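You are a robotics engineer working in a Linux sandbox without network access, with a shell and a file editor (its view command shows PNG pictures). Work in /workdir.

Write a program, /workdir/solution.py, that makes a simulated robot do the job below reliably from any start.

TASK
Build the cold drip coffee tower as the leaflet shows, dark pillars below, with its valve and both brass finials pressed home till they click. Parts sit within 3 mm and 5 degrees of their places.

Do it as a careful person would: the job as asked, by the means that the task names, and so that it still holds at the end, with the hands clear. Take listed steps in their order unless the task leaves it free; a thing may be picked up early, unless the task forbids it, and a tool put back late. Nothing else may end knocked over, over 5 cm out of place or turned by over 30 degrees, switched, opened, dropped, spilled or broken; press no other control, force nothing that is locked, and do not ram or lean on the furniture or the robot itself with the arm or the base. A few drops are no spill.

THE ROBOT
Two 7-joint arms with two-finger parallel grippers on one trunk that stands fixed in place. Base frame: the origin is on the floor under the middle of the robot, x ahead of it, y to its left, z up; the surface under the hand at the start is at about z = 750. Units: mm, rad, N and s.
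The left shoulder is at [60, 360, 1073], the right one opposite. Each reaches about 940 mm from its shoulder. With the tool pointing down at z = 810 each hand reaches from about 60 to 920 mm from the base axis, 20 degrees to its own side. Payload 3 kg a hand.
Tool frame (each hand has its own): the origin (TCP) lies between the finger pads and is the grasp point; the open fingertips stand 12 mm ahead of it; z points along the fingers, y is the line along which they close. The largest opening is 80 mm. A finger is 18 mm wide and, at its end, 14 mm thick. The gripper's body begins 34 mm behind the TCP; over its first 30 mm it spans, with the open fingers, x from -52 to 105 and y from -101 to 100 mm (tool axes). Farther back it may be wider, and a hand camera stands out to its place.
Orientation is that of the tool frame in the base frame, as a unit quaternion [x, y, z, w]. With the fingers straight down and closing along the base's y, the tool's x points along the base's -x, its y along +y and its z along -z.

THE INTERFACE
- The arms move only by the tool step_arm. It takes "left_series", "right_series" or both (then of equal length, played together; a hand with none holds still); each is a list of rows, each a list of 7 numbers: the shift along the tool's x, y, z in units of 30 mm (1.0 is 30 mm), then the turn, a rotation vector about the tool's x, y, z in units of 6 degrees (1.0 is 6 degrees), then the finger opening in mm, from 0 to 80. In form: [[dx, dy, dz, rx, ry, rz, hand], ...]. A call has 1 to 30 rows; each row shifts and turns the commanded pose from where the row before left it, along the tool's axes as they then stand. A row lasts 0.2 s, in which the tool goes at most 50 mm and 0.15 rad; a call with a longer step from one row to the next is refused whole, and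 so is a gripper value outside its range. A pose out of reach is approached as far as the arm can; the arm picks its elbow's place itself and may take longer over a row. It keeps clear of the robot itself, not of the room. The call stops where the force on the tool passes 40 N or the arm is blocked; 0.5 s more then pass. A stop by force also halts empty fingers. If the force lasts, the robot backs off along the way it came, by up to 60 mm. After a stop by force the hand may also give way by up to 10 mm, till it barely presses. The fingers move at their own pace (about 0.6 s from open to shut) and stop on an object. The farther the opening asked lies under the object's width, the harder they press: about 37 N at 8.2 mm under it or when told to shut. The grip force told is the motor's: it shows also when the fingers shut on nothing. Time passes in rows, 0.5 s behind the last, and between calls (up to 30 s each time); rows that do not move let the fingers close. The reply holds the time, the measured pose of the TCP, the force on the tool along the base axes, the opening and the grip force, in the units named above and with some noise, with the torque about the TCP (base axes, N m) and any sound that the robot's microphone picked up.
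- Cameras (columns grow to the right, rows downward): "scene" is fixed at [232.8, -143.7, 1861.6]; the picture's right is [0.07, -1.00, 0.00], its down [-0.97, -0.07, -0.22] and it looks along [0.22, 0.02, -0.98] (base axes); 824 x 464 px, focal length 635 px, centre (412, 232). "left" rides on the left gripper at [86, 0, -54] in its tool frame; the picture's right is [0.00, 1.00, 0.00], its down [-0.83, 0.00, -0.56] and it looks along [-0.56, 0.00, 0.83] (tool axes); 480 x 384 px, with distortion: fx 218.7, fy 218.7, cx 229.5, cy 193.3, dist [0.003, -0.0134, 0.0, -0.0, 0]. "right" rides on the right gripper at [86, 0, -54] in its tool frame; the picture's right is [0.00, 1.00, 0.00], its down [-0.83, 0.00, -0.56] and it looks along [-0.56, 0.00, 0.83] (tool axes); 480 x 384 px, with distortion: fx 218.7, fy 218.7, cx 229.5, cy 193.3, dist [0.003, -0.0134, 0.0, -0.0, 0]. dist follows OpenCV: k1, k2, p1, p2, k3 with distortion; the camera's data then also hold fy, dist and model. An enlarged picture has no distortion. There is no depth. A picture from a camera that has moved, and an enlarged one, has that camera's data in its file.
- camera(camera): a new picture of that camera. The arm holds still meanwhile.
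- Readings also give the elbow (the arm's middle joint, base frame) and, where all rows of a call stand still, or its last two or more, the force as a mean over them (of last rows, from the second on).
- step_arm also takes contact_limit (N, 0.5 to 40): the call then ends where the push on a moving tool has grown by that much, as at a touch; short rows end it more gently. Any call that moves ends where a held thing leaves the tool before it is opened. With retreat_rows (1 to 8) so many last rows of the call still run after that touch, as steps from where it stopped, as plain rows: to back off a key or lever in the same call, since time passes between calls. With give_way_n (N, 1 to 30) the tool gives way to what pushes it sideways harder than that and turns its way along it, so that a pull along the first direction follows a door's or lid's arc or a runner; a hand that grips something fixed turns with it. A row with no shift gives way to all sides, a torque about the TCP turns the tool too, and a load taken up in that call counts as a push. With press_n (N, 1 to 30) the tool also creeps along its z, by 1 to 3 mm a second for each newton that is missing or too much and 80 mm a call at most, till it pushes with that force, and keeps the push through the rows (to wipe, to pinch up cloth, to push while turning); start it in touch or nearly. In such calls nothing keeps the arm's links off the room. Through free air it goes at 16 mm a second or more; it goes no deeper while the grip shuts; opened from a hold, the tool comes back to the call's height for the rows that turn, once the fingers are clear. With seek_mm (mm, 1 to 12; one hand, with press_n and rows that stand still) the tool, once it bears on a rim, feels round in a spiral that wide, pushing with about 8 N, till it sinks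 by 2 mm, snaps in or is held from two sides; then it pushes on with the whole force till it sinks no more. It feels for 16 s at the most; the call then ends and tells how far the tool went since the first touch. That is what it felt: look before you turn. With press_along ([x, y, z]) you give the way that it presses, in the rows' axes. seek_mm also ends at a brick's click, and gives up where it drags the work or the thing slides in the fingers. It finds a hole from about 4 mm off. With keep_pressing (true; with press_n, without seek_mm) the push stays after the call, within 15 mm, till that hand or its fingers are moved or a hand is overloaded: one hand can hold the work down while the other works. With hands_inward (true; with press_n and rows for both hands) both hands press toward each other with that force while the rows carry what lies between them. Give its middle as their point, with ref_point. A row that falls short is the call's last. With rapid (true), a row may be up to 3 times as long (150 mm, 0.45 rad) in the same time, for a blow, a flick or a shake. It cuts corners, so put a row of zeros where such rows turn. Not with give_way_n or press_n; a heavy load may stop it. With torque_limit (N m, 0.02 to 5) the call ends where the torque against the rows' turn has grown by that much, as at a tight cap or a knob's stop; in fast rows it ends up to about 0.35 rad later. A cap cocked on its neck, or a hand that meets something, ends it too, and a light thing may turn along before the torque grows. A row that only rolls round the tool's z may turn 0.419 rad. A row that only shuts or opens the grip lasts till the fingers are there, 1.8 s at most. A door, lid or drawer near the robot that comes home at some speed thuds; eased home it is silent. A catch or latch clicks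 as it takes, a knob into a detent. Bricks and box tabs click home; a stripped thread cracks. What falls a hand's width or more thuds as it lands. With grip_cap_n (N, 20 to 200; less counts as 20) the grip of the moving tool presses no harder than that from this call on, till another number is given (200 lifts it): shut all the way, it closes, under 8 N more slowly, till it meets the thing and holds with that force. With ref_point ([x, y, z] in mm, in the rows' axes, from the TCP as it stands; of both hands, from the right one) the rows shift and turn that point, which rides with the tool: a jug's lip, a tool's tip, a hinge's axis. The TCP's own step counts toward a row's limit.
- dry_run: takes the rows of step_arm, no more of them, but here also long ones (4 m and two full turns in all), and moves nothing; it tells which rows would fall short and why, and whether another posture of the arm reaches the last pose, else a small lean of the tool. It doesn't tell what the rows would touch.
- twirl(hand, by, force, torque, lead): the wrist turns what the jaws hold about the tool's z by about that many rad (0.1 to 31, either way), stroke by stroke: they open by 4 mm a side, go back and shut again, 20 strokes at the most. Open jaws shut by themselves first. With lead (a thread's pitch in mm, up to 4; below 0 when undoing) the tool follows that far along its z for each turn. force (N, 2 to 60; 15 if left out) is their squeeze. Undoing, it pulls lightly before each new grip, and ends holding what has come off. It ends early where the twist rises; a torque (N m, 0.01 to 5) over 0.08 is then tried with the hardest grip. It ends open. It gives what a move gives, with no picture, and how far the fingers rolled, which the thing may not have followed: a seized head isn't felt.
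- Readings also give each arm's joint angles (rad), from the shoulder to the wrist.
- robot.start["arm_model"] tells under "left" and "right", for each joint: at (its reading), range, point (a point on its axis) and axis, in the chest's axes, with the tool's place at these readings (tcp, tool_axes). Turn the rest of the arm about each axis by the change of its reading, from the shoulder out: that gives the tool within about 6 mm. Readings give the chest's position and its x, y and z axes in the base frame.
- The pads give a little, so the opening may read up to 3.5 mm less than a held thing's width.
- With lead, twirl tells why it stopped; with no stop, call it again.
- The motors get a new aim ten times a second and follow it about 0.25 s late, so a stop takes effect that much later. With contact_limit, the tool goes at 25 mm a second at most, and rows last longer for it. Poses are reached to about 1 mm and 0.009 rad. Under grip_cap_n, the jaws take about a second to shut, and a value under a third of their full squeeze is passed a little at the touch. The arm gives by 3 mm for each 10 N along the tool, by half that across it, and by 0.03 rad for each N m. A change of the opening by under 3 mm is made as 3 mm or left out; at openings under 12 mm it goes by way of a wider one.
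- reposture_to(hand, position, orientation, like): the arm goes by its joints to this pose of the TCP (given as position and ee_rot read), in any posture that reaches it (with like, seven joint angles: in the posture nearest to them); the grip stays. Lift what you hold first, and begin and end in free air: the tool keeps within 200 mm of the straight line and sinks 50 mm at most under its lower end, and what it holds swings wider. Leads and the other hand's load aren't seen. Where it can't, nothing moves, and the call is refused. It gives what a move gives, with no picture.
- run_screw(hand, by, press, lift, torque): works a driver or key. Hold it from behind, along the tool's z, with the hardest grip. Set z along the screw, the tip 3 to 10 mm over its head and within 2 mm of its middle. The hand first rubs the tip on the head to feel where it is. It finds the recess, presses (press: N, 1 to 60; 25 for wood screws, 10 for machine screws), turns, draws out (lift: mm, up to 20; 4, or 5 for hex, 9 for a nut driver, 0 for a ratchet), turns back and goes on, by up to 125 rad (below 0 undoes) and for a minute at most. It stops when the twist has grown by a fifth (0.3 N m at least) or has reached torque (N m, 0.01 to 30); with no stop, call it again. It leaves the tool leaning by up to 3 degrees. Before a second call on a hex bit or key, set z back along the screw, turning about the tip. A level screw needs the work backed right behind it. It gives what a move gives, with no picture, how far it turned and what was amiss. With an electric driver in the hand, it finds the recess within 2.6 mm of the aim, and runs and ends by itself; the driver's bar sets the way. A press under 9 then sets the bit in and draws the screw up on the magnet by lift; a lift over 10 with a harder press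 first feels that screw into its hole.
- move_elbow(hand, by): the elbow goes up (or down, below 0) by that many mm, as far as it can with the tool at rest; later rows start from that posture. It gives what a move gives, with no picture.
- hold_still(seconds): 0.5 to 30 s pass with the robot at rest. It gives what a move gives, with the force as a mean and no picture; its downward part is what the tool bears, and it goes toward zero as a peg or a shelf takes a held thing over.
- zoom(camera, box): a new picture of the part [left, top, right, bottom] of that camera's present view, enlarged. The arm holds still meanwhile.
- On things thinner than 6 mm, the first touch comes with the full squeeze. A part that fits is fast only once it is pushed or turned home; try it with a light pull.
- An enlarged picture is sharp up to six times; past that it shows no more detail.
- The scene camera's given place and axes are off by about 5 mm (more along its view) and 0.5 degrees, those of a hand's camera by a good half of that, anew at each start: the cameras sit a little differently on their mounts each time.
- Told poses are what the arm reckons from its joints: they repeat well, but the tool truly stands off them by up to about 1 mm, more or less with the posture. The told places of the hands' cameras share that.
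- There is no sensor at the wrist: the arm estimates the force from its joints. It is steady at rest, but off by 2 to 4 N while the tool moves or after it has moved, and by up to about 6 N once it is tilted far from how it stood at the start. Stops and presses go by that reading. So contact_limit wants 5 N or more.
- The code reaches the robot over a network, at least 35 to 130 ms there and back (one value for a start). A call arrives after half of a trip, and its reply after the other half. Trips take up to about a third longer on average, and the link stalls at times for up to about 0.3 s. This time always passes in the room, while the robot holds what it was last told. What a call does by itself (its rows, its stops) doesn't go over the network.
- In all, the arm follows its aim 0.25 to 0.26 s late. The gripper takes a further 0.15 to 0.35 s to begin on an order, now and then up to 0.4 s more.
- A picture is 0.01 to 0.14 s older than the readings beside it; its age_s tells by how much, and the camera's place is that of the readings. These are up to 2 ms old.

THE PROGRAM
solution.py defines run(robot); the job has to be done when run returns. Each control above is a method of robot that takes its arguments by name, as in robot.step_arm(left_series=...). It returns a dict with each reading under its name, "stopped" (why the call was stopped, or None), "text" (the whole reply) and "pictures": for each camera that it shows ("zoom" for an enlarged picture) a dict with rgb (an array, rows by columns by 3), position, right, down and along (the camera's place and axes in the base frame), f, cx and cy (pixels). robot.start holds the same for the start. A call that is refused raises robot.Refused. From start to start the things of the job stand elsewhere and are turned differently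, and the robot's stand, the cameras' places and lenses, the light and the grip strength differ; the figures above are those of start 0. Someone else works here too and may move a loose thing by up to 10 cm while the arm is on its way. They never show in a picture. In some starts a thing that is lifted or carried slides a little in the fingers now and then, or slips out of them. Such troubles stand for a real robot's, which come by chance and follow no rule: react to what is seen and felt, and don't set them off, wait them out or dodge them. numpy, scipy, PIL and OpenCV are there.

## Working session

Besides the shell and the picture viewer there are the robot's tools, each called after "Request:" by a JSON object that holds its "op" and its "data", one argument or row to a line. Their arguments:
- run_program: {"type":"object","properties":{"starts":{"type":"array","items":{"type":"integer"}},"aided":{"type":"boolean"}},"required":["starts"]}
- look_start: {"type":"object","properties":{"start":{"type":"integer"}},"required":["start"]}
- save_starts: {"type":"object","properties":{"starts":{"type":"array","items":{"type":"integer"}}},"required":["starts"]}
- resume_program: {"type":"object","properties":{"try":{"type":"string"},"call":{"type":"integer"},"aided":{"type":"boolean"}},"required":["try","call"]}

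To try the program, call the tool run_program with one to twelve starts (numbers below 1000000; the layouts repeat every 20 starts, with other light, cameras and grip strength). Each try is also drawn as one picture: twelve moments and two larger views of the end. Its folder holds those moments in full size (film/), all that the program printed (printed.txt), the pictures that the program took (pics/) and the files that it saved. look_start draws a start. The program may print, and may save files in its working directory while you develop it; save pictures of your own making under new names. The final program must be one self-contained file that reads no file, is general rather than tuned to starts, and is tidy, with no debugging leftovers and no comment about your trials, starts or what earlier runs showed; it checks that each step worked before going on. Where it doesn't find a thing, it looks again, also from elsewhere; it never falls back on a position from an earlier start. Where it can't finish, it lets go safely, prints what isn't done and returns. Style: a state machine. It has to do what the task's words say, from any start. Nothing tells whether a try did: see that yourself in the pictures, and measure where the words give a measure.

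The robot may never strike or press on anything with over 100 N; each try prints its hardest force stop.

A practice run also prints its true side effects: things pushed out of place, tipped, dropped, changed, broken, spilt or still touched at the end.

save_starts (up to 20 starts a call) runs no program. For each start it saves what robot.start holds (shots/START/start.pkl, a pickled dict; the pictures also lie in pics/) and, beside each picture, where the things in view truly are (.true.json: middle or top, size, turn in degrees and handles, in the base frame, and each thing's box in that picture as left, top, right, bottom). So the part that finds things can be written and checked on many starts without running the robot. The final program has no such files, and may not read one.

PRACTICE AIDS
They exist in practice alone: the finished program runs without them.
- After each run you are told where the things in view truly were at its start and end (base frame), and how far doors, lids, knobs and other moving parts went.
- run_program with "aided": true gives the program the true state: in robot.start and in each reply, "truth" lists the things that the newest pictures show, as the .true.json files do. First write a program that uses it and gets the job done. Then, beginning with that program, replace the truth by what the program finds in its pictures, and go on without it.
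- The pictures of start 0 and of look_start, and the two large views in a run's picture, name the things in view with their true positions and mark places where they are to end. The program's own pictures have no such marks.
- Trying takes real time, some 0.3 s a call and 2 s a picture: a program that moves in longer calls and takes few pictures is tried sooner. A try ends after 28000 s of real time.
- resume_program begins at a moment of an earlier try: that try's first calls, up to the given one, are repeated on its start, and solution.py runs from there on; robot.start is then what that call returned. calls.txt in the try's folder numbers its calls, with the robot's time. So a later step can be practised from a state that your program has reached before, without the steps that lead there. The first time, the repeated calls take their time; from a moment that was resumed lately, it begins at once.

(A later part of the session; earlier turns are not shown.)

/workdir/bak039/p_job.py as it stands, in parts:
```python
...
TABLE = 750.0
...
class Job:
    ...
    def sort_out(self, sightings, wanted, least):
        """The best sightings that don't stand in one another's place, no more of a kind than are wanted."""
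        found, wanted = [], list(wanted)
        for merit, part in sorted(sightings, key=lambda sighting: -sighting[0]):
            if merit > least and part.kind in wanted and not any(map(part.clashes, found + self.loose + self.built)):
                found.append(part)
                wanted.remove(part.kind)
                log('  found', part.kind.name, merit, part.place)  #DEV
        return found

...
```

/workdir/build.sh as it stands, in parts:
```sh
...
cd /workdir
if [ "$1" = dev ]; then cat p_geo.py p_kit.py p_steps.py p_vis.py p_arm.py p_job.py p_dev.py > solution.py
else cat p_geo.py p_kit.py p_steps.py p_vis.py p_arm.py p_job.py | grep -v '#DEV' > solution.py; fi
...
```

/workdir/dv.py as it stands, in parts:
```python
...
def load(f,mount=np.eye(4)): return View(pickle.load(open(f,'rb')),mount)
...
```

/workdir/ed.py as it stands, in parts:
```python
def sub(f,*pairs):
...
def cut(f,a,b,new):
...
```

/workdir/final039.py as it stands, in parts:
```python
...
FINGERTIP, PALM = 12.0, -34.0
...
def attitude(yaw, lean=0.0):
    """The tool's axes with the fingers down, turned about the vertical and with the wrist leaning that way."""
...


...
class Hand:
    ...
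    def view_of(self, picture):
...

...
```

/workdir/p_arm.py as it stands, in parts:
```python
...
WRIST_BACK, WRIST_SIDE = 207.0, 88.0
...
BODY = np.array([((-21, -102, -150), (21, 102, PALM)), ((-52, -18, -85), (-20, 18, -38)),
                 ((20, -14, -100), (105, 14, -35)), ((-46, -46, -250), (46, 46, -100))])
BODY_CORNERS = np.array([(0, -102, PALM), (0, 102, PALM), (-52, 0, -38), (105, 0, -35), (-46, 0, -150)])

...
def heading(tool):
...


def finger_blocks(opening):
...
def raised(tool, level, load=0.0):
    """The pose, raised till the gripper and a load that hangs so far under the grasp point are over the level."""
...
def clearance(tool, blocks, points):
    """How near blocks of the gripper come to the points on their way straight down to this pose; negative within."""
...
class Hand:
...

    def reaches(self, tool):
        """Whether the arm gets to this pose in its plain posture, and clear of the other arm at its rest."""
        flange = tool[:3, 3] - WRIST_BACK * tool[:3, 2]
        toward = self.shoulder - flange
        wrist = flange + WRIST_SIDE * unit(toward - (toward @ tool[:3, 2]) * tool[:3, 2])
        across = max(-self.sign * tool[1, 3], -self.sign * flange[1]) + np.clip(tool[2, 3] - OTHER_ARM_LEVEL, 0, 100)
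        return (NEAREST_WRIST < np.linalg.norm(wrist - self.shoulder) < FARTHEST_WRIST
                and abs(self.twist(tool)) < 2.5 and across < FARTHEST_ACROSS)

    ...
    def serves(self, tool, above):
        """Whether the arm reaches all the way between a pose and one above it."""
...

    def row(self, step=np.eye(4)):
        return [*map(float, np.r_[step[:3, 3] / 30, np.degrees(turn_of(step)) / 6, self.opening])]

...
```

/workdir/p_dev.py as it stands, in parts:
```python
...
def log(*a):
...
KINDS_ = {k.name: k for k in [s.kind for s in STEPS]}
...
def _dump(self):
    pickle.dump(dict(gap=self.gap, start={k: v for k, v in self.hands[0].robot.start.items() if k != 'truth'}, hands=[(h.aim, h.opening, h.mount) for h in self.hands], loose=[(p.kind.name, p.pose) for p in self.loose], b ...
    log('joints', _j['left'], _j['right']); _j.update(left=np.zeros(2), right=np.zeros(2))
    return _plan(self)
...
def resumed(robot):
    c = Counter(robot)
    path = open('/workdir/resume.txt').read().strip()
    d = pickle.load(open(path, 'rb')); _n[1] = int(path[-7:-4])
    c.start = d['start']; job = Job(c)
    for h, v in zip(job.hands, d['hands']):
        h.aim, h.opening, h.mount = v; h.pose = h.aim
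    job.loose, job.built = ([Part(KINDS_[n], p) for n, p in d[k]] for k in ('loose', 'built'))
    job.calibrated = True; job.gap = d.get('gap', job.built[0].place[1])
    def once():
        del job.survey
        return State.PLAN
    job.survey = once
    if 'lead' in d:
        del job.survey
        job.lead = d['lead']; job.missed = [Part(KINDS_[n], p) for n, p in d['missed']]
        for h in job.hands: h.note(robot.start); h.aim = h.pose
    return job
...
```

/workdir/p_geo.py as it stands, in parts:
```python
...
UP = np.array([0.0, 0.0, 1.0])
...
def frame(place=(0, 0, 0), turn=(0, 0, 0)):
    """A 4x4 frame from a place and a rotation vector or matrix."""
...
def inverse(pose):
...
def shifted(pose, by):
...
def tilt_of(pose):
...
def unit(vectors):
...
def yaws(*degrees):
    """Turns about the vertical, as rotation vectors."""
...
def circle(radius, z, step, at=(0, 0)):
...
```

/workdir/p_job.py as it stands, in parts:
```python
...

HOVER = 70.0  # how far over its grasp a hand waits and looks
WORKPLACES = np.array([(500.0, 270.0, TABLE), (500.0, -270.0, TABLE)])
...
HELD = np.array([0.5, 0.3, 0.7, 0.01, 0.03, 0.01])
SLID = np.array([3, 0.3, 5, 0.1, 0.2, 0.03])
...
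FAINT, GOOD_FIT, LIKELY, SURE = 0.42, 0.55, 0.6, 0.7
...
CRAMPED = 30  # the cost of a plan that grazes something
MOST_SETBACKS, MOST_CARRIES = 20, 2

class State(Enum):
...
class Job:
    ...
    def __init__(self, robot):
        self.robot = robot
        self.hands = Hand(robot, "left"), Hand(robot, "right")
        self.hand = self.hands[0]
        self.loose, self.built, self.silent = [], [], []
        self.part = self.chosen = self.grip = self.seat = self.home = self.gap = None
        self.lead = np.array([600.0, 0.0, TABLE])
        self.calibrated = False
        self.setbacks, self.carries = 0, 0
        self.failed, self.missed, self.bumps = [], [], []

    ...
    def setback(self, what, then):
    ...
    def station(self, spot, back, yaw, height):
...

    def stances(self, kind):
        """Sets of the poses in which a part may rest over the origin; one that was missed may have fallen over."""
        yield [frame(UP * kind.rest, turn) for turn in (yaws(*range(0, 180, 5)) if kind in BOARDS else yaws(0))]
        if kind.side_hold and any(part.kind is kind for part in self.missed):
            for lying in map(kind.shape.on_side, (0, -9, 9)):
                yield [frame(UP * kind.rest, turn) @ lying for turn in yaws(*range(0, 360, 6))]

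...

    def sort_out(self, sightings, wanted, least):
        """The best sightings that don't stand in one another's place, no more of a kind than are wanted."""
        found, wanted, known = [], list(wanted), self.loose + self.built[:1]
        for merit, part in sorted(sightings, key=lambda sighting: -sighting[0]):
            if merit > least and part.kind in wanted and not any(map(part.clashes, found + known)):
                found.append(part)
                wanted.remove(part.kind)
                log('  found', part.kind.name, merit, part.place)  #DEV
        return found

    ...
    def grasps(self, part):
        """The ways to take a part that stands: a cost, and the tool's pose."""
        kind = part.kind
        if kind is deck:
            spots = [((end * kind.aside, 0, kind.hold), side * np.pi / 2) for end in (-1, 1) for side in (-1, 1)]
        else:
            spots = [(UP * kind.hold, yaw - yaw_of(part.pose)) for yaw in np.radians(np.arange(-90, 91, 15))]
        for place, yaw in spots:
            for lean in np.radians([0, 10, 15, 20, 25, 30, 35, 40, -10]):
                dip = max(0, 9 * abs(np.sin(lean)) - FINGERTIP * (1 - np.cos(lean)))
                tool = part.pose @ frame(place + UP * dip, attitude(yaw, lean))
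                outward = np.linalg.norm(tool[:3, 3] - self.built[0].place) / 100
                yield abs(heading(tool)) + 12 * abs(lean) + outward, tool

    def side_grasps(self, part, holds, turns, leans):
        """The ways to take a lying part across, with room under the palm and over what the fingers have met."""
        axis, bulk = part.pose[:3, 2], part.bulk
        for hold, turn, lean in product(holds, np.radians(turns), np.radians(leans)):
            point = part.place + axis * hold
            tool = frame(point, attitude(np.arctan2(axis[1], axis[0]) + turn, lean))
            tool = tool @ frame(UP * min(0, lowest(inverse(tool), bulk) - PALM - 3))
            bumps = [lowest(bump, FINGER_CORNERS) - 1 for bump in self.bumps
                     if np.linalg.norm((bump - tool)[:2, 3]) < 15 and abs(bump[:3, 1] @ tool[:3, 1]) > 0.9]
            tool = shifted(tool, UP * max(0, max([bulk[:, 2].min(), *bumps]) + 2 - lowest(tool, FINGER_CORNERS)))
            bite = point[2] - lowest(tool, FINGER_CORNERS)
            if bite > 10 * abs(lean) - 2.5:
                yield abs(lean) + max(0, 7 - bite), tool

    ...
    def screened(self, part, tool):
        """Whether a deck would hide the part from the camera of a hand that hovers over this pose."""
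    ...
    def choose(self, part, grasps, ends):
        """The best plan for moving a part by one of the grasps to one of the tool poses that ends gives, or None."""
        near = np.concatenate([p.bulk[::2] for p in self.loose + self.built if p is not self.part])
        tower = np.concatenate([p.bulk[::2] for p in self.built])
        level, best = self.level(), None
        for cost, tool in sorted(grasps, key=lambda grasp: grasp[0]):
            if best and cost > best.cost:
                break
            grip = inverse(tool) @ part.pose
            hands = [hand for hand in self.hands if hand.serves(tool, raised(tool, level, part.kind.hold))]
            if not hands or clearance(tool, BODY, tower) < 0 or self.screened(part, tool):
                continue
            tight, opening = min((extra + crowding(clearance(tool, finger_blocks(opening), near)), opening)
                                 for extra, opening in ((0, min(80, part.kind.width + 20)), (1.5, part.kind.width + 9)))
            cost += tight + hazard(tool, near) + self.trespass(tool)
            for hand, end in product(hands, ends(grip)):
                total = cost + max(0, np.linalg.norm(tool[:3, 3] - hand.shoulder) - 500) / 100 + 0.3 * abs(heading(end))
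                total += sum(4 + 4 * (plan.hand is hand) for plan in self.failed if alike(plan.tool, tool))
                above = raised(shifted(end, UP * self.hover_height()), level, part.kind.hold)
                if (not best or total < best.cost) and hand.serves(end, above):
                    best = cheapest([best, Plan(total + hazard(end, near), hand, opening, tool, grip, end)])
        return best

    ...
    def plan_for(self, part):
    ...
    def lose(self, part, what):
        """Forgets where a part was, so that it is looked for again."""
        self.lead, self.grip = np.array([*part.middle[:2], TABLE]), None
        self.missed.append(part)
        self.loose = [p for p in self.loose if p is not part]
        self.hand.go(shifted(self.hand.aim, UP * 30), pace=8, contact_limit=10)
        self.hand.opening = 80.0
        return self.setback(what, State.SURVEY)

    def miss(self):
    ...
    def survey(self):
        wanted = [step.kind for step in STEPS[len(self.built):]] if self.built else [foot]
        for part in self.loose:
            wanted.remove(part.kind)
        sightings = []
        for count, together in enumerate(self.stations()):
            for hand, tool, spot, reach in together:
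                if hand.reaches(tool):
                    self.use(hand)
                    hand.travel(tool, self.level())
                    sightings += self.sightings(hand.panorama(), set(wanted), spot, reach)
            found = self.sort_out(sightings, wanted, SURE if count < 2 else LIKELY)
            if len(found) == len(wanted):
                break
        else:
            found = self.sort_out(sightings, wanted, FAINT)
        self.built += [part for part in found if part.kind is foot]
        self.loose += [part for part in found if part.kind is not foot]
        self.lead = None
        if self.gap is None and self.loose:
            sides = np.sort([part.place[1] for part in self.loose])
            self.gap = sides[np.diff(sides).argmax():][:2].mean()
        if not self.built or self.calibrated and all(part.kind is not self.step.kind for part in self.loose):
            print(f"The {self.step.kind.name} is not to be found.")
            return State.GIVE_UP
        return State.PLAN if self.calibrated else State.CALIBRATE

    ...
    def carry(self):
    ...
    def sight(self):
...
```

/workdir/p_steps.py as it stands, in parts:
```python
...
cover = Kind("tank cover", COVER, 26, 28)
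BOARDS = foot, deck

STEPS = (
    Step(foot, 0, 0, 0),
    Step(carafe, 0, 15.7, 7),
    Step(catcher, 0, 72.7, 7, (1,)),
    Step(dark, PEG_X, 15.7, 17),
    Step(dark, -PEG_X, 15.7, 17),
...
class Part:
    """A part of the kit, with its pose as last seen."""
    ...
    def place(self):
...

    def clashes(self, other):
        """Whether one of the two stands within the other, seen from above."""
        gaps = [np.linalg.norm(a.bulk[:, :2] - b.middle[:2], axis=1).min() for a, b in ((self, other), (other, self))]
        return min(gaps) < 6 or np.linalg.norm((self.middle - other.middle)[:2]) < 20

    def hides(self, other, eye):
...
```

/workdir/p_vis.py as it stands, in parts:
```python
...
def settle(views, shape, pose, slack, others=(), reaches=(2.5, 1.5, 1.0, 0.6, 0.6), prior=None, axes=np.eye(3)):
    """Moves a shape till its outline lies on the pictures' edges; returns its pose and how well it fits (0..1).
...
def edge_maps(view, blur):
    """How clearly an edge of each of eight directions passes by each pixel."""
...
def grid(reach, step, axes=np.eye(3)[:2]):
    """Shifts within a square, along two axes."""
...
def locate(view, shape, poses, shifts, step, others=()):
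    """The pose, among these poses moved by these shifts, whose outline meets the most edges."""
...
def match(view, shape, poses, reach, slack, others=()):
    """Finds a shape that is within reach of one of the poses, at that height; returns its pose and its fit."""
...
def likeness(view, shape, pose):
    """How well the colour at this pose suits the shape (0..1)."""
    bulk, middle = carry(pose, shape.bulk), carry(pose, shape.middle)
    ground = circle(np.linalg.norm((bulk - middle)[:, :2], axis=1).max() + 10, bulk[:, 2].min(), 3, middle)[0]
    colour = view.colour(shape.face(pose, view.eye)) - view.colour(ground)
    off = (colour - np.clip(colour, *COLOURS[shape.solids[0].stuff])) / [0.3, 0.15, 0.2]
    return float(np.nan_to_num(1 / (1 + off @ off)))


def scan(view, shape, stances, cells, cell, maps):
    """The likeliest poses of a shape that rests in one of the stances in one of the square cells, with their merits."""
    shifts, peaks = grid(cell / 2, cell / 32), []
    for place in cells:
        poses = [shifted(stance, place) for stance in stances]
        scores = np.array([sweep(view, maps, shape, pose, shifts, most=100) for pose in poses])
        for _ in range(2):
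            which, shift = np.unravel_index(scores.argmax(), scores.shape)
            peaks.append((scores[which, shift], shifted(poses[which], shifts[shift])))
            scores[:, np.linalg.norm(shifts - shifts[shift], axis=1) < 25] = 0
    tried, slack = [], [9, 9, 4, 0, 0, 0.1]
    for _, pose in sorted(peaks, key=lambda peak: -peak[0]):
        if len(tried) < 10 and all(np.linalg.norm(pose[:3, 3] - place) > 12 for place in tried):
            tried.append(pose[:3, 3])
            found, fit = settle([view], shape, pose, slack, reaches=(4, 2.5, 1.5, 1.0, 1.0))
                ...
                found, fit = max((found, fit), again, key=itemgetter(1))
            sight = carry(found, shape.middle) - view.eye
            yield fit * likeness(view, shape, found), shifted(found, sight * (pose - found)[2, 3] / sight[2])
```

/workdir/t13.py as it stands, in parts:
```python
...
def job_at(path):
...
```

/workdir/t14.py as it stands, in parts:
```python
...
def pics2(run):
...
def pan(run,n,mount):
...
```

View /workdir/runs/041_start302/film.png

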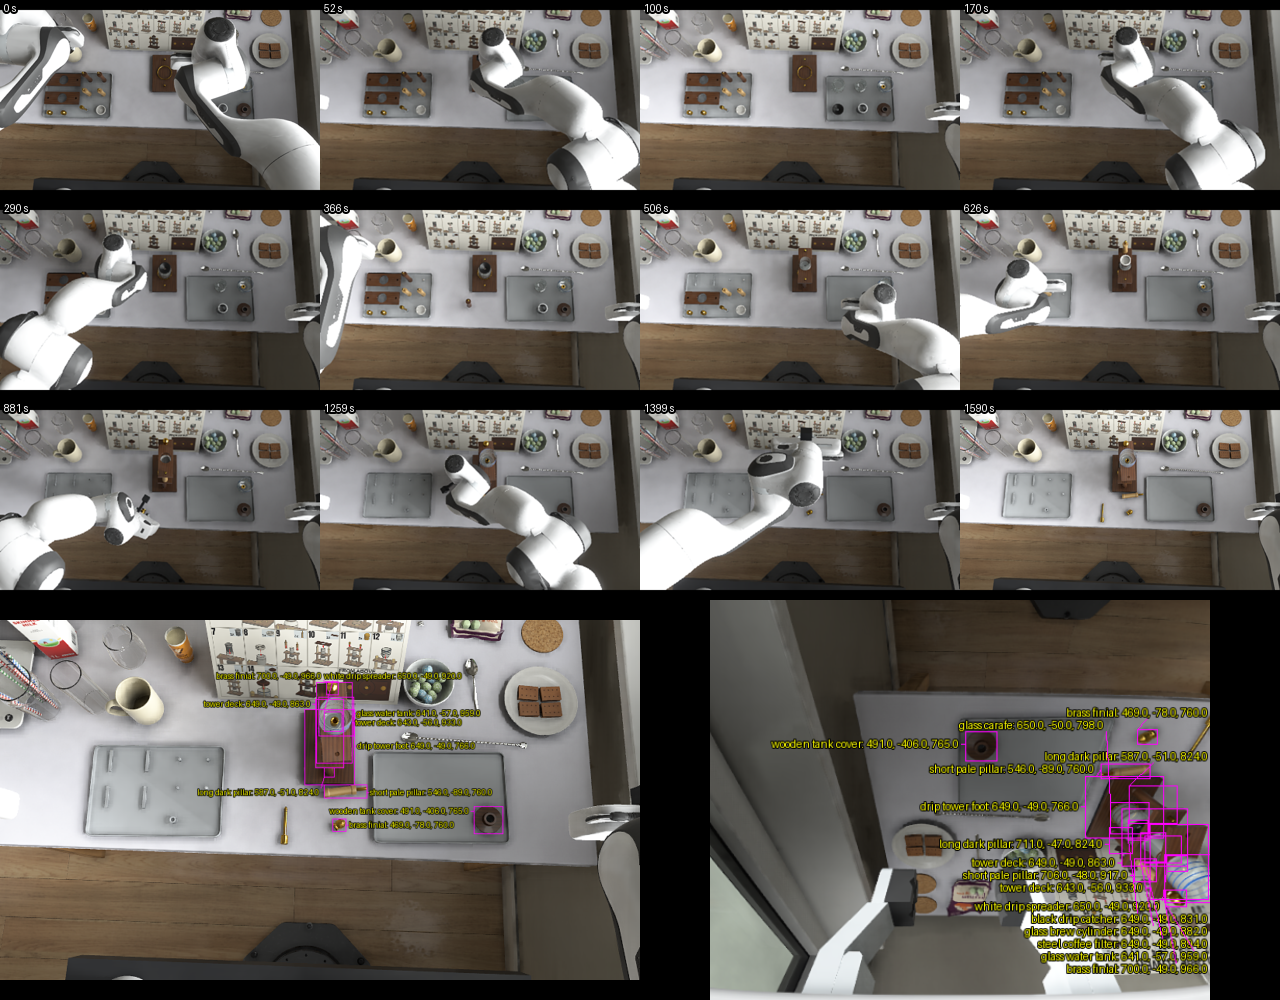

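```bash
cd /workdir && for s in 309 303; do grep -A34 -m1 "does not go home" runs/041_start$s/log.txt | cut -c1-120 | grep -v "joints\|hover\|both\|near"; echo; done; python - <<'E'
import glob,re,collections
C=collections.defaultdict(list)
for f in sorted(glob.glob('runs/02[56]_*/log.txt')+glob.glob('runs/03[0-8]_*/log.txt')+glob.glob('runs/041_*/log.txt')):
    name=None
    for l in open(f):
        m=re.search(r'== (.*?) (left|right)',l)
        if m: name=m.group(1)
        m=re.search(r' at (-?[\d.]+) \[(.*?)\] \[(.*?)\] ?(STOP)?',l)
        if m and name and 'pillar' in name and float(m.group(1))<0:
            C[name].append((float(m.group(2).split()[2]),f[5:17]))
for k,v in C.items(): print(k,len(v),[x for x in v if x[0]>1.5])
E
```

```text
[132] SETBACK the dark pillar does not go home
[135] held 0.79 [-0.38  0.36  0.28] [-0.18  0.37  0.  ] 19.50
[136] board 0.89 [ 0.3  -0.27 -0.04] 0.01
[140]  rim [0. 0.] [-0.22  0.27 12.27] [0.7 0.3 3.3] 
[141]  at 3 [0.88 0.07 7.77] [1.6 1.3 2.1] STOP
[141]  at -3 [0.88 0.07 7.77] [1.6 1.3 2.1] STOP
[143]  pressed 10 [-0.12 -0.01  8.37] [1.4 0.2 0.8] False
[143] SETBACK the dark pillar does not go home
[146] set down [ 1.5  -0.41  8.16] [0.7 0.4 1. ]
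[150] == dark pillar left 45.00 0.00 -0.00
[157] low 0.94 [-0.13 -0.1   0.72] err [ 0.82 -0.4   0.03]
[158] width 19.80 22 [0.7 0.4 1.4]
[161] held 0.95 [ 0.59 -0.75  0.29] [ 0.55  0.26 -0.  ] 19.80
[162] board 0.88 [-0.1   0.04 -0.13] -0.01
[166]  rim [0. 0.] [ 0.13  0.32 11.93] [0.6 0.7 1.4] 
[167]  at 3 [0.03 0.12 3.13] [-0.3 -0.2  2.2] 
[168]  at -3 [ 0.53 -0.38 -0.27] [-0.7  0.   5.1] 
[172] check 0.94 [ 0.17 -0.11  0.28] 0.13
[174] == dark pillar left -0.00 0.00 -0.00
[181] low 0.97 [ 0.06 -0.03  0.44] err [-0.05  0.94 -0.02]
[182] width 19.80 22 [1.4 0.1 1.7]
[185]    TEXT heard: thud [[607.5, -51.3, 991.4]]
[186] HOOK drop dark pillar [607.4 -50.9 991.1] foot [611.79 -51.08 750.16]
[187] SETBACK test drop
[198]   found dark pillar 0.86 [399.87 -48.06 764.61]

[378] SETBACK the pale pillar does not go home
[381] held 0.73 [-0.32  0.26  0.15] [-0.11 -0.22 -0.  ] 19.40
[382] board 0.94 [-0.07 -0.44  0.09] 0.07
[383] guide 0.80 [-0.27  0.44  0.  ] [-0.56  0.17  0.18]
[387]  rim [0. 0.] [ 0.19 -0.26  9.18] [ 1.6 -1.1 -0.2] 
[388]  at 3 [ 0.39 -0.82  7.58] [ 1.6 -1.2  0.2] STOP
[388]  at -3 [ 0.39 -0.82  7.58] [ 1.6 -1.2  0.2] STOP
[390]  pressed 10 [ 0.37 -0.02  7.48] [ 1.8 -2.1  0.6] False
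[390] SETBACK the pale pillar does not go home
[393] set down [0.3  0.2  9.87] [0.9 0.  0.4]
[397] == pale pillar left 15.00 0.00 -0.00
[404] low 0.98 [0.22 0.3  0.04] err [-0.21 -0.51 -0.06]
[405] width 19.70 22 [ 2.  -0.9  0.4]
[408] held 0.98 [-0.01 -0.81 -0.66] [ 1.    0.06 -0.01] 19.70
[409] board 0.93 [ 0.16 -0.3  -0.05] -0.08
[410] guide 0.96 [0.21 0.25 0.  ] [-0.35  0.43  0.18]
[414]  rim [0. 0.] [ 0.21 -0.29  9.77] [0.4 0.8 0.7] 
[415]  at 3 [ 0.21 -0.19  3.17] [1.  0.4 1. ] 
[416]  at -3 [-0.03 -0.09 -0.33] [0.2 0.3 4.5] 
[420] check 0.96 [-0.05  0.11  0.33] 0.08
[422] == deck left 0.84 0.00 0.57
[429] low 0.99 [-0.16 -0.08  0.13] err [ 0.57  0.84 -0.4 ]
[430] width 53.40 56.30 [ 0.3 -0.3  0.3]
[433] held 0.97 [-0.71  1.26  4.23] [ 0.38  0.03 -0.35] 53.00
[434] board 0.94 [ 0.02 -0.03 -0.2 ] -0.01
[435] guide 0.96 [ 0.2   0.67 -0.  ] [ 0.1   0.63 -0.  ]
[436] guide 0.91 [ 0.36 -0.17  0.01] [-0.02  0.52  0.01]

dark pillar 129 [(2.08, '031_start43/'), (1.71, '031_start52/'), (1.9, '037_start25/'), (1.8, '037_start38/'), (2.13, '038_start82/'), (1.78, '038_start82/'), (1.88, '038_start95/'), (7.87, '041_start309'), (7.77, '041_start309')]
pale pillar 124 [(2.32, '026_start42/'), (2.09, '034_start68/'), (1.6, '035_start70/'), (2.48, '037_start38/'), (1.57, '038_start81/'), (2.03, '038_start95/'), (1.89, '041_start302'), (7.95, '041_start303'), (7.58, '041_start303'), (2.98, '041_start305')]
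```

```bash
cd /workdir && for s in 301 308 309 311; do echo "-- $s"; tac runs/041_start$s/log.txt | sed '/HOOK drop/q' | tac | grep "found\|hover\|==\|TEXT\|reach" | cut -c1-110 | head -14; done; python - <<'E'
import cv2,glob,numpy as np
ims=[]
for s in (301,308,309,311):
    im=cv2.imread(sorted(glob.glob(f'runs/041_start{s}/film/*'))[-1]); ims.append(im)
cv2.imwrite('v/a.png',np.vstack([np.hstack(ims[:2]),np.hstack(ims[2:])]))
E
```

```text
-- 301
[372]   found pale pillar 0.77 [465.93 -43.93 764.55]
[374] hover 0.29 [ -5.04 -11.05  -0.03] 0.29 84.63 exp 0.98
[439]   found pale pillar 0.66 [467.11 -41.7  764.81]
[441] hover 0.20 [ -9.46 -18.86   0.07] 0.20 90.00 exp 0.80
[484]   found pale pillar 0.60 [724.01 622.11 754.  ]
[487] hover 0.18 [-10.21  15.95   0.07] 0.18 0.02 exp 1.00
[583]   found pale pillar 0.69 [805.92 172.93 764.81]
[586] hover 0.18 [-19.2   16.99   0.04] 0.18 89.99 exp 0.76
[629]   found pale pillar 0.61 [ 179.94 -459.63  764.81]
[633] hover 0.31 [-3.88  7.87  0.63] 0.31 89.98 exp 1.00
[730]   found pale pillar 0.64 [729.91 205.12 771.29]
[733] hover 0.14 [-19.19  17.46   0.03] 0.14 95.37 exp 0.79
[776]   found pale pillar 0.61 [621.42  80.86 771.29]
[779] hover 0.43 [ 0.73 -1.04 -0.1 ] 0.43 95.39 exp 1.00
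-- 308
[181]   found dark pillar 0.81 [239.22  34.34 764.81]
[184] hover 0.47 [  0.16 -19.27   0.57] 0.47 89.97 exp 0.99
[218]   found dark pillar 0.81 [240.27 -10.91 764.61]
[220] hover 0.40 [ 1.59 19.2  -0.3 ] 0.40 85.57 exp 0.97
[253]   found dark pillar 0.81 [239.45  44.7  771.74]
[255] hover 0.39 [-0.77 -9.3   0.11] 0.39 94.43 exp 1.00
[288]   found dark pillar 0.77 [236.72 552.67 764.81]
[291] hover 0.57 [  0.7  -20.63   0.95] 0.57 89.96 exp 0.90
[291] == dark pillar left 90.28 52.00 0.00 cost 0.66 [349.38 -18.94 832.  ]
[294] hover 0.56 [  2.67 -20.99  -0.47] 0.56 89.98 exp 0.92
[330]   found dark pillar 0.81 [237.65  18.45 771.74]
[333] hover 0.71 [ -0.74 -32.13  -0.61] 0.57 101.85 exp 0.82
[333] == dark pillar left -90.16 101.85 -0.00 cost 3.01 [295.42 -48.94 763.4 ]
[336] hover 0.38 [ 2.34 19.45 -0.34] 0.38 101.86 exp 0.93
-- 309
[523]   found finial 0.76 [801.86 261.3  763.84]
[526] hover 0.57 [14.4   5.96  0.05] 0.57 88.01 exp 1.00
[526] == finial left 9.20 88.04 30.00 cost 29.52 [432.93 -85.5  765.38]
[531] hover 0.53 [ -9.59 -10.99  -0.16] 0.53 88.01 exp 1.00
[563]   found finial 0.79 [802.03 261.82 763.84]
[566] hover 0.54 [3.39 1.78 0.02] 0.54 88.02 exp 1.00
[598]   found finial 0.72 [802.86 261.57 763.84]
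[601] hover 0.67 [5.75 0.27 0.02] 0.67 88.00 exp 1.00
[601] == finial left -172.20 88.27 -60.00 cost 31.94 [430.56 -84.87 766.89]
[607] hover 0.28 [-13.74  14.17   0.01] 0.28 88.00 exp 1.00
[650]   found finial 0.69 [801.9  261.86 763.84]
[652] hover 0.67 [ 7.15  0.18 -0.09] 0.67 88.01 exp 1.00
[652] == finial left -80.35 88.01 -0.00 cost 33.96 [430.32 -84.   764.  ]
[657] hover 0.48 [-4.73 -4.7  -0.05] 0.48 88.01 exp 1.00
-- 311
[637]   found valve 0.62 [819.04 403.12 757.18]
[640] hover 0.17 [-18.59  11.53  -0.02] 0.17 86.00 exp 0.94
[769]   found valve 0.58 [818.8  403.25 757.18]
[772] hover 0.22 [-18.45 -18.43   0.02] 0.22 86.00 exp 0.78
[902]   found valve 0.48 [460.24 184.11 754.  ]
[903] SETBACK the valve seems to be out of reach
```

View /workdir/v/a.png

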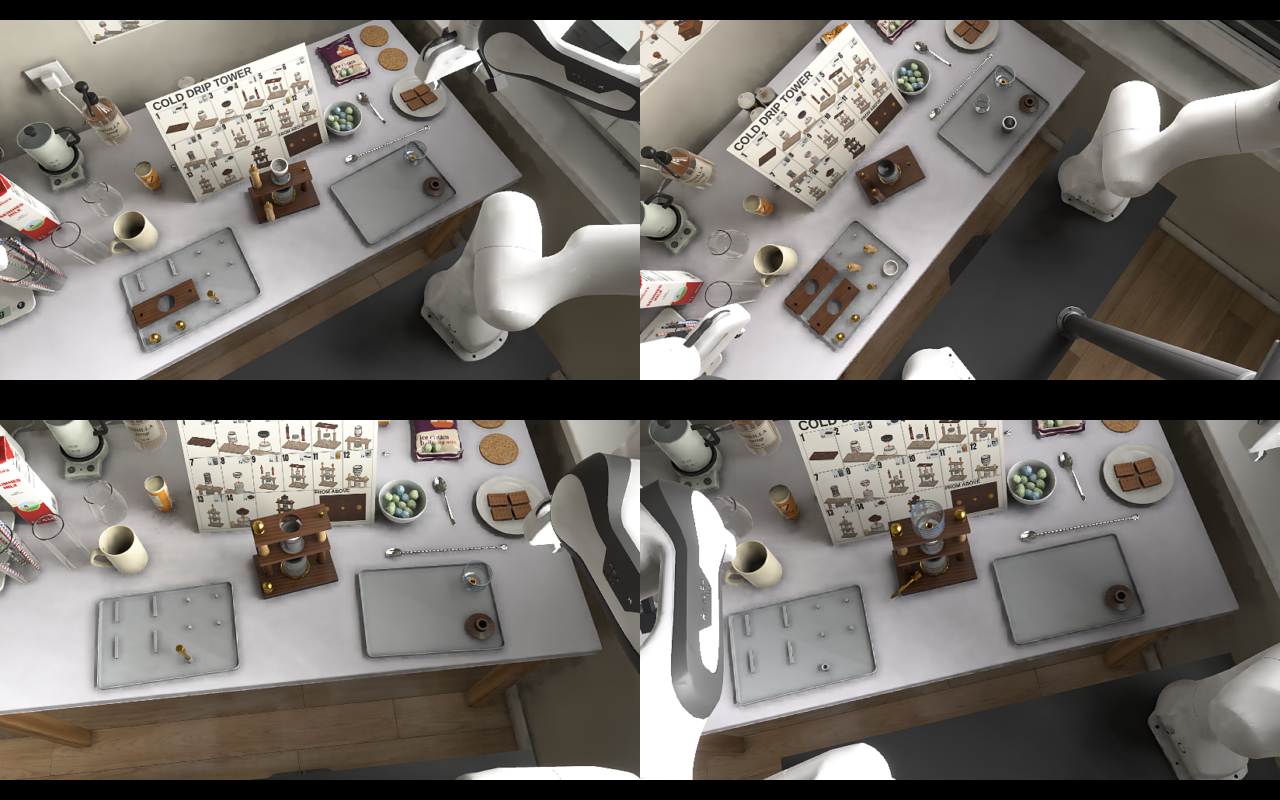

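```bash
cd /workdir && python - <<'E'
from ed import *
sub('p_steps.py','''    def clashes(self, other):
        """Whether one of the two stands within the other, seen from above."""
        gaps = [np.linalg.norm(a.bulk[:, :2] - b.middle[:2], axis=1).min() for a, b in ((self, other), (other, self))]
        return min(gaps) < 6 or np.linalg.norm((self.middle - other.middle)[:2]) < 20
''','''    def spans(self, other):
        """Whether the other's middle is within this one, seen from above."""
        return np.linalg.norm(self.bulk[:, :2] - other.middle[:2], axis=1).min() < 6

    def clashes(self, other):
        return self.spans(other) or other.spans(self) or np.linalg.norm((self.middle - other.middle)[:2]) < 20
''')
sub('p_vis.py','''    """How well the colour at this pose suits the shape (0..1)."""
    bulk, middle = carry(pose, shape.bulk), carry(pose, shape.middle)
    ground = circle(np.linalg.norm((bulk - middle)[:, :2], axis=1).max() + 10, bulk[:, 2].min(), 3, middle)[0]
''','''    """How well the colour at this pose, set against the table round it, suits the shape (0..1)."""
    bulk, middle = carry(pose, shape.bulk), carry(pose, shape.middle)
    on_tower = bulk[:, 2].min() > TABLE + 13
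    ground = circle(120 if on_tower else np.linalg.norm((bulk - middle)[:, :2], axis=1).max() + 10, TABLE, 3, middle)[0]
''',
'''            yield fit * likeness(view, shape, found), shifted(found, sight * (pose - found)[2, 3] / sight[2])
''','''            found = shifted(found, sight * (pose - found)[2, 3] / sight[2])
            yield fit * likeness(view, shape, found), found
''')
sub('p_arm.py','''BODY_CORNERS = ''','''FOREARM = np.array([((-55, -130, -200), (200, 130, 55))])  # in the wrist's frame
BODY_CORNERS = ''',
'''    def reaches(self, tool):
        """Whether the arm gets to this pose in its plain posture, and clear of the other arm at its rest."""
        flange = tool[:3, 3] - WRIST_BACK * tool[:3, 2]
        toward = self.shoulder - flange
        wrist = flange + WRIST_SIDE * unit(toward - (toward @ tool[:3, 2]) * tool[:3, 2])
        across''','''    def wrist(self, tool):
        """The frame of the wrist joint: z as the tool's, and x toward the shoulder."""
        axis = tool[:3, 2]
        flange = tool[:3, 3] - WRIST_BACK * axis
        sideways = unit(np.cross(axis, self.shoulder - flange))
        toward = np.cross(sideways, axis)
        return frame(flange + WRIST_SIDE * toward, np.column_stack([toward, sideways, axis]))

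    def reaches(self, tool):
        """Whether the arm gets to this pose in its plain posture, and clear of the other arm at its rest."""
        flange, wrist = carry(tool, -WRIST_BACK * UP), self.wrist(tool)[:3, 3]
        across''')
cut('p_job.py','    def stances(self, kind):','    def sort_out(','''    def stances(self, kind, fallen):
        """Sets of the poses in which a part may rest over the origin."""
        yield [frame(UP * kind.rest, turn) for turn in (yaws(*range(0, 180, 5)) if kind in BOARDS else yaws(0))]
        if fallen and kind.side_hold:
            for lying in map(kind.shape.on_side, (0, -9, 9)):
                yield [frame(UP * kind.rest, turn) @ lying for turn in yaws(*range(0, 360, 6))]

    def grounds(self, kind, fallen, spot, reach, cell):
        """Where a part may rest round a spot: the table, as None, or a board of the tower, each with its cells."""
        yield None, [place for place in grid(reach, cell) + spot if 210 < place[0] < 850]
        for board in self.built:
            if fallen and board.kind in BOARDS and np.linalg.norm((board.place - spot)[:2]) < reach + 90:
                yield board, grid(80, cell) + (*board.place[:2], board.bulk[:, 2].min() + board.kind.thick - kind.rest)

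    def possible(self, part, board, eye):
        """Whether a part can rest so in the work area, on this board or on the table, and be seen from the eye."""
        if not self.built:
            return True
        base = self.built[0]
        return (self.front < part.middle[0] < base.place[0] + WORK_DEPTH
                and (board.spans(part) if board else not base.spans(part))
                and not any(known.hides(part, eye) for known in self.loose + self.built))

    def sightings(self, view, kinds, spot, reach):
        """What may be parts of these kinds round a spot, each with its merit. One that was missed may have fallen."""
        grain = view.grain(spot)
        maps = {cell: edge_maps(view, cell / 50 / grain) for cell in (80, 160)}
        for kind in kinds:
            cell, fallen = 160 if kind in BOARDS else 80, any(part.kind is kind for part in self.missed)
            grounds = self.grounds(kind, fallen, spot, reach, cell)
            for (board, cells), stances in product(grounds, self.stances(kind, fallen)):
                for merit, pose in scan(view, kind.shape, stances, cells, cell, maps[cell]):
                    part = Part(kind, pose)
                    doubts = sum(np.linalg.norm(part.place - missed.place) < 12 for missed in self.missed[1:])
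                    if self.possible(part, board, view.eye):
                        yield merit - 0.1 * doubts, part

''')
sub('p_job.py','board.bulk[:, 2].min() + board.kind.thick - kind.rest','board.place[2] + BOARD_TOPS[board.kind] - kind.rest',
'''        found, wanted, known = [], list(wanted), self.loose + self.built[:1]
''','''        found, wanted = [], list(wanted)
''','found + known','found + self.loose',
'''        self.lead = np.array([600.0, 0.0, TABLE])
''','''        self.lead, self.front = np.array([600.0, 0.0, TABLE]), 0.0
''',
'''            self.gap = sides[np.diff(sides).argmax():][:2].mean()
''','''            self.gap = sides[np.diff(sides).argmax():][:2].mean()
            self.front = min(part.place[0] for part in self.loose) - WORK_MARGIN
''',
'''HOVER = 70.0''','''WORK_MARGIN, WORK_DEPTH = 60.0, 130.0  # the work area: so far before the nearest part, and so far behind the foot
HOVER = 70.0''',
'MOST_SETBACKS, MOST_CARRIES = 20, 2','MOST_SETBACKS, MOST_SEARCHES, MOST_CARRIES = 20, 7, 2',
'''        return self.setback(what, State.SURVEY)
''','''        return self.setback(what, State.SURVEY if len(self.missed) <= MOST_SEARCHES else State.GIVE_UP)
''',
'''np.radians(np.arange(-90, 91, 15))]''','''np.radians(np.arange(-180, 180, 15))]''',
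'''[0, 10, 15, 20, 25, 30, 35, 40, -10]''','''[0, 10, 15, 20, 25, 30, 35, 40, 50, -10]''',
'''max([bulk[:, 2].min(), *bumps])''','''max([TABLE, bulk[:, 2].min(), *bumps])''',
'''            if not hands or clearance(tool, BODY, tower) < 0 or self.screened(part, tool):
''','''            hands = [hand for hand in hands if clearance(hand.wrist(tool), FOREARM, tower) > 0]
            if not hands or clearance(tool, BODY, tower) < 0 or self.screened(part, tool):
''')
sub('p_steps.py','''BOARDS = foot, deck
''','''BOARDS = {foot: 15.7, deck: 10.0}  # and how high their tops are
''')
sub('p_job.py','BOARD_TOPS[','BOARDS[')
sub('p_dev.py',"pickle.dump(dict(gap=self.gap, ","pickle.dump(dict(gap=self.gap, front=self.front, ",
"    job.calibrated = True; ","    job.front = d.get('front', 0); job.calibrated = True; ")
E
rm hook.py; ./build.sh dev; cat t13.py | head -20; cat > mk.py <<'E'
# state just after a staged drop -> stNNN.pkl
from t14 import *
import re,os
def state(run,k=-1):
    L=open(run+'/log.txt').read().split('\n'); i=[i for i,l in enumerate(L) if 'HOOK drop' in l][k]
    n=int(re.match(r'\[(\d+)',L[i]).group(1)); m=re.search(r'drop (.*?) \[(.*?)\]',L[i]); kind=m.group(1); at=np.array(m.group(2).split(),float)
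    sts=sorted(int(f[-7:-4]) for f in glob.glob(run+'/st???.pkl')); d=pickle.load(open(f'{run}/st{max(s for s in sts if s<n):03d}.pkl','rb'))
    first=[pickle.load(open(f'{run}/st{s:03d}.pkl','rb')) for s in sts[:2]][1]; d['front']=min(p[0,3] for _,p in first['loose'])-60
    after=pickle.load(open(f'{run}/st{min(s for s in sts if s>n):03d}.pkl','rb'))
    d['loose']=[(a,p) for a,p in d['loose'] if any(np.linalg.norm((p-q)[:3,3])<5 for _,q in after['loose'])]; d['built']=after['built']
    d['lead']=np.array([*at[:2],750.]); d['missed']=[(kind,frame(at))]
    f=f'/workdir/v/st{n+1:03d}.pkl'; pickle.dump(d,open(f,'wb')); return f,n+1,d
def job(run,k=-1):
    f,n,d=state(run,k); j=job_at(f); j.front=d['front']; j.gap=d['gap']; j.missed=[Part(S.KINDS_[a],p) for a,p in d['missed']]
    for h,v in zip(j.hands,d['hands']): h.mount=v[2]
    return j,n,d
if __name__=='__main__':
    f,n,d=state(sys.argv[1],int(sys.argv[2]) if len(sys.argv)>2 else -1); open('resume.txt','w').write(f); print(f,n)
E
cat > t25.py <<'E'
from mk import *
from multiprocessing import Pool
import time
def one(a):
    s,k=a; run=f'runs/041_start{s}'; j,n,d=job(run,k); kind=j.missed[0].kind; out=f'-- {s} {kind.name} drop {d["lead"]} foot {j.built[0].place}'
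    pans=[p for p in sorted(int(f[-7:-4]) for f in glob.glob(run+'/pan???.jpg')) if p>n][:1]
    for p in pans:
        hand,tool=j.station(d['lead'],170,0,1090); v=pan(run,p,hand.mount); t=time.time()
        ss=sorted(j.sightings(v,[kind],d['lead'],160),key=lambda s:-s[0])[:3]; out+=f' {time.time()-t:.0f}s'
        for m,q in ss: out+=f'\n   {m:.2f} {q.middle} tilt {tilt_of(q.pose):.0f} low {q.bulk[:,2].min():.0f} like {likeness(v,q.shape,q.pose):.2f}'
        q=j.part=ss[0][1]; j.loose.append(q); t=time.time(); c=j.plan_for(q)
        out+='\n   plan '+(f'{c.cost:.1f} {c.hand.side} yaw {np.degrees(heading(c.tool)):.0f} lean {180-tilt_of(c.tool):.0f} hold {inverse(c.grip)[2,3]:.0f}' if c else 'None')+f' {time.time()-t:.0f}s'
    return out
if __name__=='__main__':
    for o in Pool(2).imap(one,[(301,-1),(308,-1),(309,-1),(311,-1),(302,-1),(303,0),(306,2),(309,0)]): print(o)
E
python t25.py
```

```text
# offline: plan for a stored state with a modified part
from t10 import *
import time
np.set_printoptions(precision=1,suppress=True)
def job_at(path):
    d=pickle.load(open(path,'rb')); r=R(); r.start=d['start']; r.Refused=Exception; j=Job(r); j.gap=d.get('gap',0)
    j.loose,j.built=([Part(S.KINDS_[n],p) for n,p in d[k]] for k in ('loose','built')); return j
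if __name__=='__main__':
    j=job_at(sys.argv[1])
    for p in j.loose:
        if p.kind is j.step.kind:
            j.part=p; t=time.time(); c=j.plan_for(p); tool=p.pose@inverse(c.grip)
            print(p.place,p.lies,round(c.cost,1),c.hand.side,tool[:3,3],round(np.degrees(heading(tool))),round(180-tilt_of(tool)),None if c.rest is None else round(tilt_of(c.rest)),round(time.time()-t,1))
-- 301 pale pillar drop [484.4 -99.7 750. ] foot [ 511.13 -105.39  750.54] 74s
   0.92 [465.46 -46.16 811.43] tilt 0 low 766 like 1.00
   0.54 [609.51  47.07 768.78] tilt 85 low 754 like 0.81
   0.45 [612.75  54.67 764.81] tilt 90 low 754 like 0.76
   plan 12.2 right yaw -45 lean 10 hold 71 1s
-- 308 dark pillar drop [479.3   5.1 750. ] foot [505.52  -1.82 750.91] 57s
   0.89 [476.18  69.21 821.97] tilt 0 low 767 like 1.00
   0.59 [520.91 -44.01 781.51] tilt 86 low 767 like 1.00
   0.58 [513.06  80.2  777.42] tilt 90 low 767 like 1.00
   plan 2.1 left yaw -0 lean 0 hold 90 0s
-- 309 finial drop [576.4 -18.9 750. ] foot [612.06 -52.06 749.78] 58s
   0.70 [561.68  14.13 777.24] tilt 0 low 765 like 1.00
   0.63 [560.59  13.8  778.3 ] tilt 69 low 765 like 1.00
   0.58 [561.6   20.69 775.73] tilt 88 low 765 like 1.00
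   plan 84.0 right yaw 90 lean 50 hold 24 2s
-- 311 valve drop [434.4 205.6 750. ] foot [503.99  93.91 749.16] 80s
   0.77 [466.13 167.03 773.83] tilt 92 low 765 like 1.00
   0.75 [462.97 170.35 775.21] tilt 80 low 765 like 1.00
   0.71 [467.71 167.39 771.03] tilt 86 low 765 like 1.00
   plan 9.5 left yaw -56 lean 10 hold 12 6s
-- 302 valve drop [614.8  12.1 750. ] foot [646.92 -47.68 749.35] 81s
   0.87 [617.36  18.01 762.97] tilt 92 low 754 like 1.00
   0.83 [620.28  16.83 760.16] tilt 86 low 754 like 1.00
   0.82 [616.51  17.87 764.35] tilt 80 low 754 like 1.00
   plan 8.0 left yaw -49 lean 10 hold 12 14s
-- 303 dark pillar drop [498.7  16.4 750. ] foot [500.81 -45.37 750.37] 58s
   0.95 [571.01  68.98 764.81] tilt 90 low 754 like 1.00
   0.92 [567.21  68.81 768.9 ] tilt 86 low 754 like 1.00
   0.87 [569.05  68.14 767.45] tilt 94 low 754 like 1.00
   plan 15.6 left yaw -58 lean 15 hold 5 20s
-- 306 valve drop [566.6  -8.6 750. ] foot [602.04 -67.17 749.13] 80s
   0.89 [550.83  48.36 760.16] tilt 86 low 754 like 1.00
   0.88 [549.31  48.64 762.97] tilt 92 low 754 like 1.00
   0.84 [547.62  46.18 764.35] tilt 80 low 754 like 1.00
   plan 7.4 right yaw 73 lean 28 hold 78 11s
-- 309 dark pillar drop [607.4 -50.9 750. ] foot [611.79 -51.08 750.16] 59s
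   0.70 [454.3  -56.61 768.9 ] tilt 86 low 754 like 1.00
   0.63 [ 718.19 -168.1   768.9 ] tilt 86 low 754 like 1.00
   0.63 [ 722.3  -170.25  764.81] tilt 90 low 754 like 1.00
   plan 3.0 right yaw -8 lean 28 hold 82 0s
```

```bash
cd /workdir && python - <<'E'
from ed import *
sub('p_job.py','''            hands = [hand for hand in self.hands if hand.serves(tool, raised(tool, level, part.kind.hold))]
            hands = [hand for hand in hands if clearance(hand.wrist(tool), FOREARM, tower) > 0]
            if not hands or clearance(tool, BODY, tower) < 0 or self.screened(part, tool):
                continue
''','''            hands = [hand for hand in self.hands if hand.serves(tool, raised(tool, level, part.kind.hold))
                     and hand.spares(tool, part.kind.width + 9, tower)]
            if not hands or self.screened(part, tool):
                continue
''')
sub('p_arm.py','''    def row(self, step''','''    def spares(self, tool, opening, points):
        """Whether gripper and forearm come straight down to this pose without meeting any of the points."""
        return (clearance(tool, [*BODY, *finger_blocks(opening)], points) > -1
                and clearance(self.wrist(tool), FOREARM, points) > 0)

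    def row(self, step''')
E
./build.sh dev; python t10.py > v/new.txt; mkdir -p v/old && cat bak039/p_geo.py bak039/p_kit.py bak039/p_steps.py bak039/p_vis.py bak039/p_arm.py bak039/p_job.py bak039/p_dev.py > v/old/solution.py && cp t10.py v/old/ && python v/old/t10.py > v/old.txt; diff v/old.txt v/new.txt | cut -c1-220; echo planner diff done
cat > t26.py <<'E'
# first survey on stored panoramas
from mk import *
from multiprocessing import Pool
def one(run):
    sts=sorted(glob.glob(run+'/st???.pkl')); d=pickle.load(open(sts[1],'rb')); j=job_at(sts[0]); ss=[]
    wanted=[s.kind for s in STEPS[1:]]
    for p,h in zip(sorted(int(f[-7:-4]) for f in glob.glob(run+'/pan???.jpg') if int(sts[0][-7:-4])<int(f[-7:-4])<=int(sts[1][-7:-4])),(0,1)):
        ss+=j.sightings(pan(run,p,d['hands'][h][2]),set(wanted),WORKPLACES[h],330)
    f=j.sort_out(ss,wanted,SURE); M={id(p):m for m,p in ss}
    old=[float(l.split('[')[1].split()[-1]) for l in open(run+'/log.txt') if 'found' in l][1:17]
    err=max(min(np.linalg.norm(p.place-q[:3,3]) for a,q in d['loose'] if a==p.kind.name) for p in f)
    return run,len(f),round(min(M[id(p)] for p in f),2),min(old),round(err,1)
if __name__=='__main__':
    for o in Pool(2).imap(one,sorted(glob.glob('runs/038_*'))): print(*o)
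E
timeout 500 python t26.py
```

```text
planner diff done
runs/038_start80 16 0.74 0.74 0.0
runs/038_start81 16 0.77 0.77 0.0
runs/038_start82 16 0.8 0.8 0.0
runs/038_start83 16 0.82 0.82 0.0
runs/038_start84 16 0.81 0.81 0.0
runs/038_start88 16 0.76 0.76 0.0
runs/038_start91 15 0.72 0.72 1.6
runs/038_start92 16 0.82 0.82 0.0
runs/038_start93 16 0.8 0.8 0.0
runs/038_start95 16 0.78 0.78 0.0
runs/038_start97 16 0.78 0.78 0.0
runs/038_start99 16 0.75 0.75 0.0
```

```bash
cd /workdir && cat > t27.py <<'E'
# does the slide search beat a true, unslid fit?
from mk import *
from multiprocessing import Pool
def cases(run):
    out=[]; L=open(run+'/log.txt').read().split('\n')
    for l in L:
        m=re.search(r'== (.*?) (left|right) (\S+) (\S+)',l)
        if m: kind,side,lean=m.group(1),m.group(2),float(m.group(4)); 
        m=re.match(r'\[(\d+)\] held (\S+) \[(.*?)\] \[(.*?)\] (\S+)',l)
        if m and float(m.group(2))<0.9 and lean<45: out.append((run,int(m.group(1)),kind,side,lean,float(m.group(2)),float(m.group(5))))
    return out
def one(a):
    run,n,kind,side,lean,fit0,w=a; st=max(f for f in glob.glob(run+'/st???.pkl') if int(f[-7:-4])<n)
    d=pickle.load(open(st,'rb')); j=job_at(st); h=int(side=='right'); hand=j.hands[h]; hand.mount=d['hands'][h][2]; hand.width=w
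    view=hand.view_of(pic(pics2(run)[n])); k=S.KINDS_[kind]
    if k is deck: return a,None
    best=None
    for ln in {lean,-lean}:
        ln=np.radians(ln); dip=max(0,9*abs(np.sin(ln))-FINGERTIP*(1-np.cos(ln))); grip=inverse(frame(UP*(k.hold+dip),attitude(0,ln)))
        prior,axes,fingers=hand.pose@grip,hand.pose[:3,:3],[hand.fingers()]
        r=settle([view],k.shape,prior,HELD,fingers,axes=axes)
        if not best or r[1]>best[0][1]: best=r,grip,prior
    (pose,fit),grip,prior=best; top=(0,None)
    for turn in np.radians(np.arange(-16,17,4)):
        start=hand.pose@frame(turn=(0,turn,0))@grip
        start=locate(view,k.shape,[start],grid(8,0.7,axes.T[::2])+4*axes[:,2],0.7,fingers)
        slid,better=settle([view],k.shape,start,SLID,fingers,axes=axes,prior=prior)
        if better>top[0]: top=better,slid
    return a,(fit,top[0],(top[1][:3,3]-pose[:3,3])@axes)
if __name__=='__main__':
    C=sum((cases(r) for r in sorted(glob.glob('runs/038_*')+glob.glob('runs/041_*')+glob.glob('runs/034_*'))),[]); print(len(C))
    for a,r in Pool(2).imap(one,C):
        if r and r[1]>r[0]+0.035: print(a[0][5:],a[1],a[2],a[5],'%.2f -> %.2f'%r[:2],r[2])
E
timeout 560 python t27.py
```

```text
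103
034_start68 327 pale pillar 0.89 0.88 -> 0.98 [-0.85  0.    1.77]
034_start68 407 finial 0.89 0.89 -> 0.93 [ 0.09 -0.11 -0.24]
034_start71 251 drip spreader 0.83 0.73 -> 0.83 [-1.09  0.06  2.47]
034_start77 149 dark pillar 0.87 0.85 -> 0.98 [-0.58 -0.02  1.49]
038_start80 99 drip catcher 0.89 0.84 -> 0.90 [-0.29 -0.02  0.33]
038_start82 465 valve 0.84 0.79 -> 0.95 [-1.75  0.07  3.79]
038_start91 193 dark pillar 0.82 0.83 -> 0.97 [-0.71 -0.03  1.74]
038_start95 147 dark pillar 0.86 0.84 -> 0.98 [-0.81  0.03  1.93]
038_start99 70 carafe 0.89 0.71 -> 0.90 [ 0.59 -0.86  0.47]
041_start303 288 coffee filter 0.89 0.53 -> 0.90 [-1.63  0.03  3.91]
041_start303 369 pale pillar 0.76 0.76 -> 0.97 [ 0.3  -0.02  7.94]
041_start303 381 pale pillar 0.73 0.74 -> 0.98 [0.08 0.01 7.45]
041_start309 124 dark pillar 0.78 0.76 -> 0.95 [0.49 0.13 7.81]
041_start309 135 dark pillar 0.79 0.78 -> 0.95 [0.09 0.12 7.99]
041_start309 355 drip spreader 0.8 0.74 -> 0.80 [-0.02 -0.03  0.22]
041_start311 426 finial 0.83 0.74 -> 0.83 [-0.33  0.11  0.22]
```

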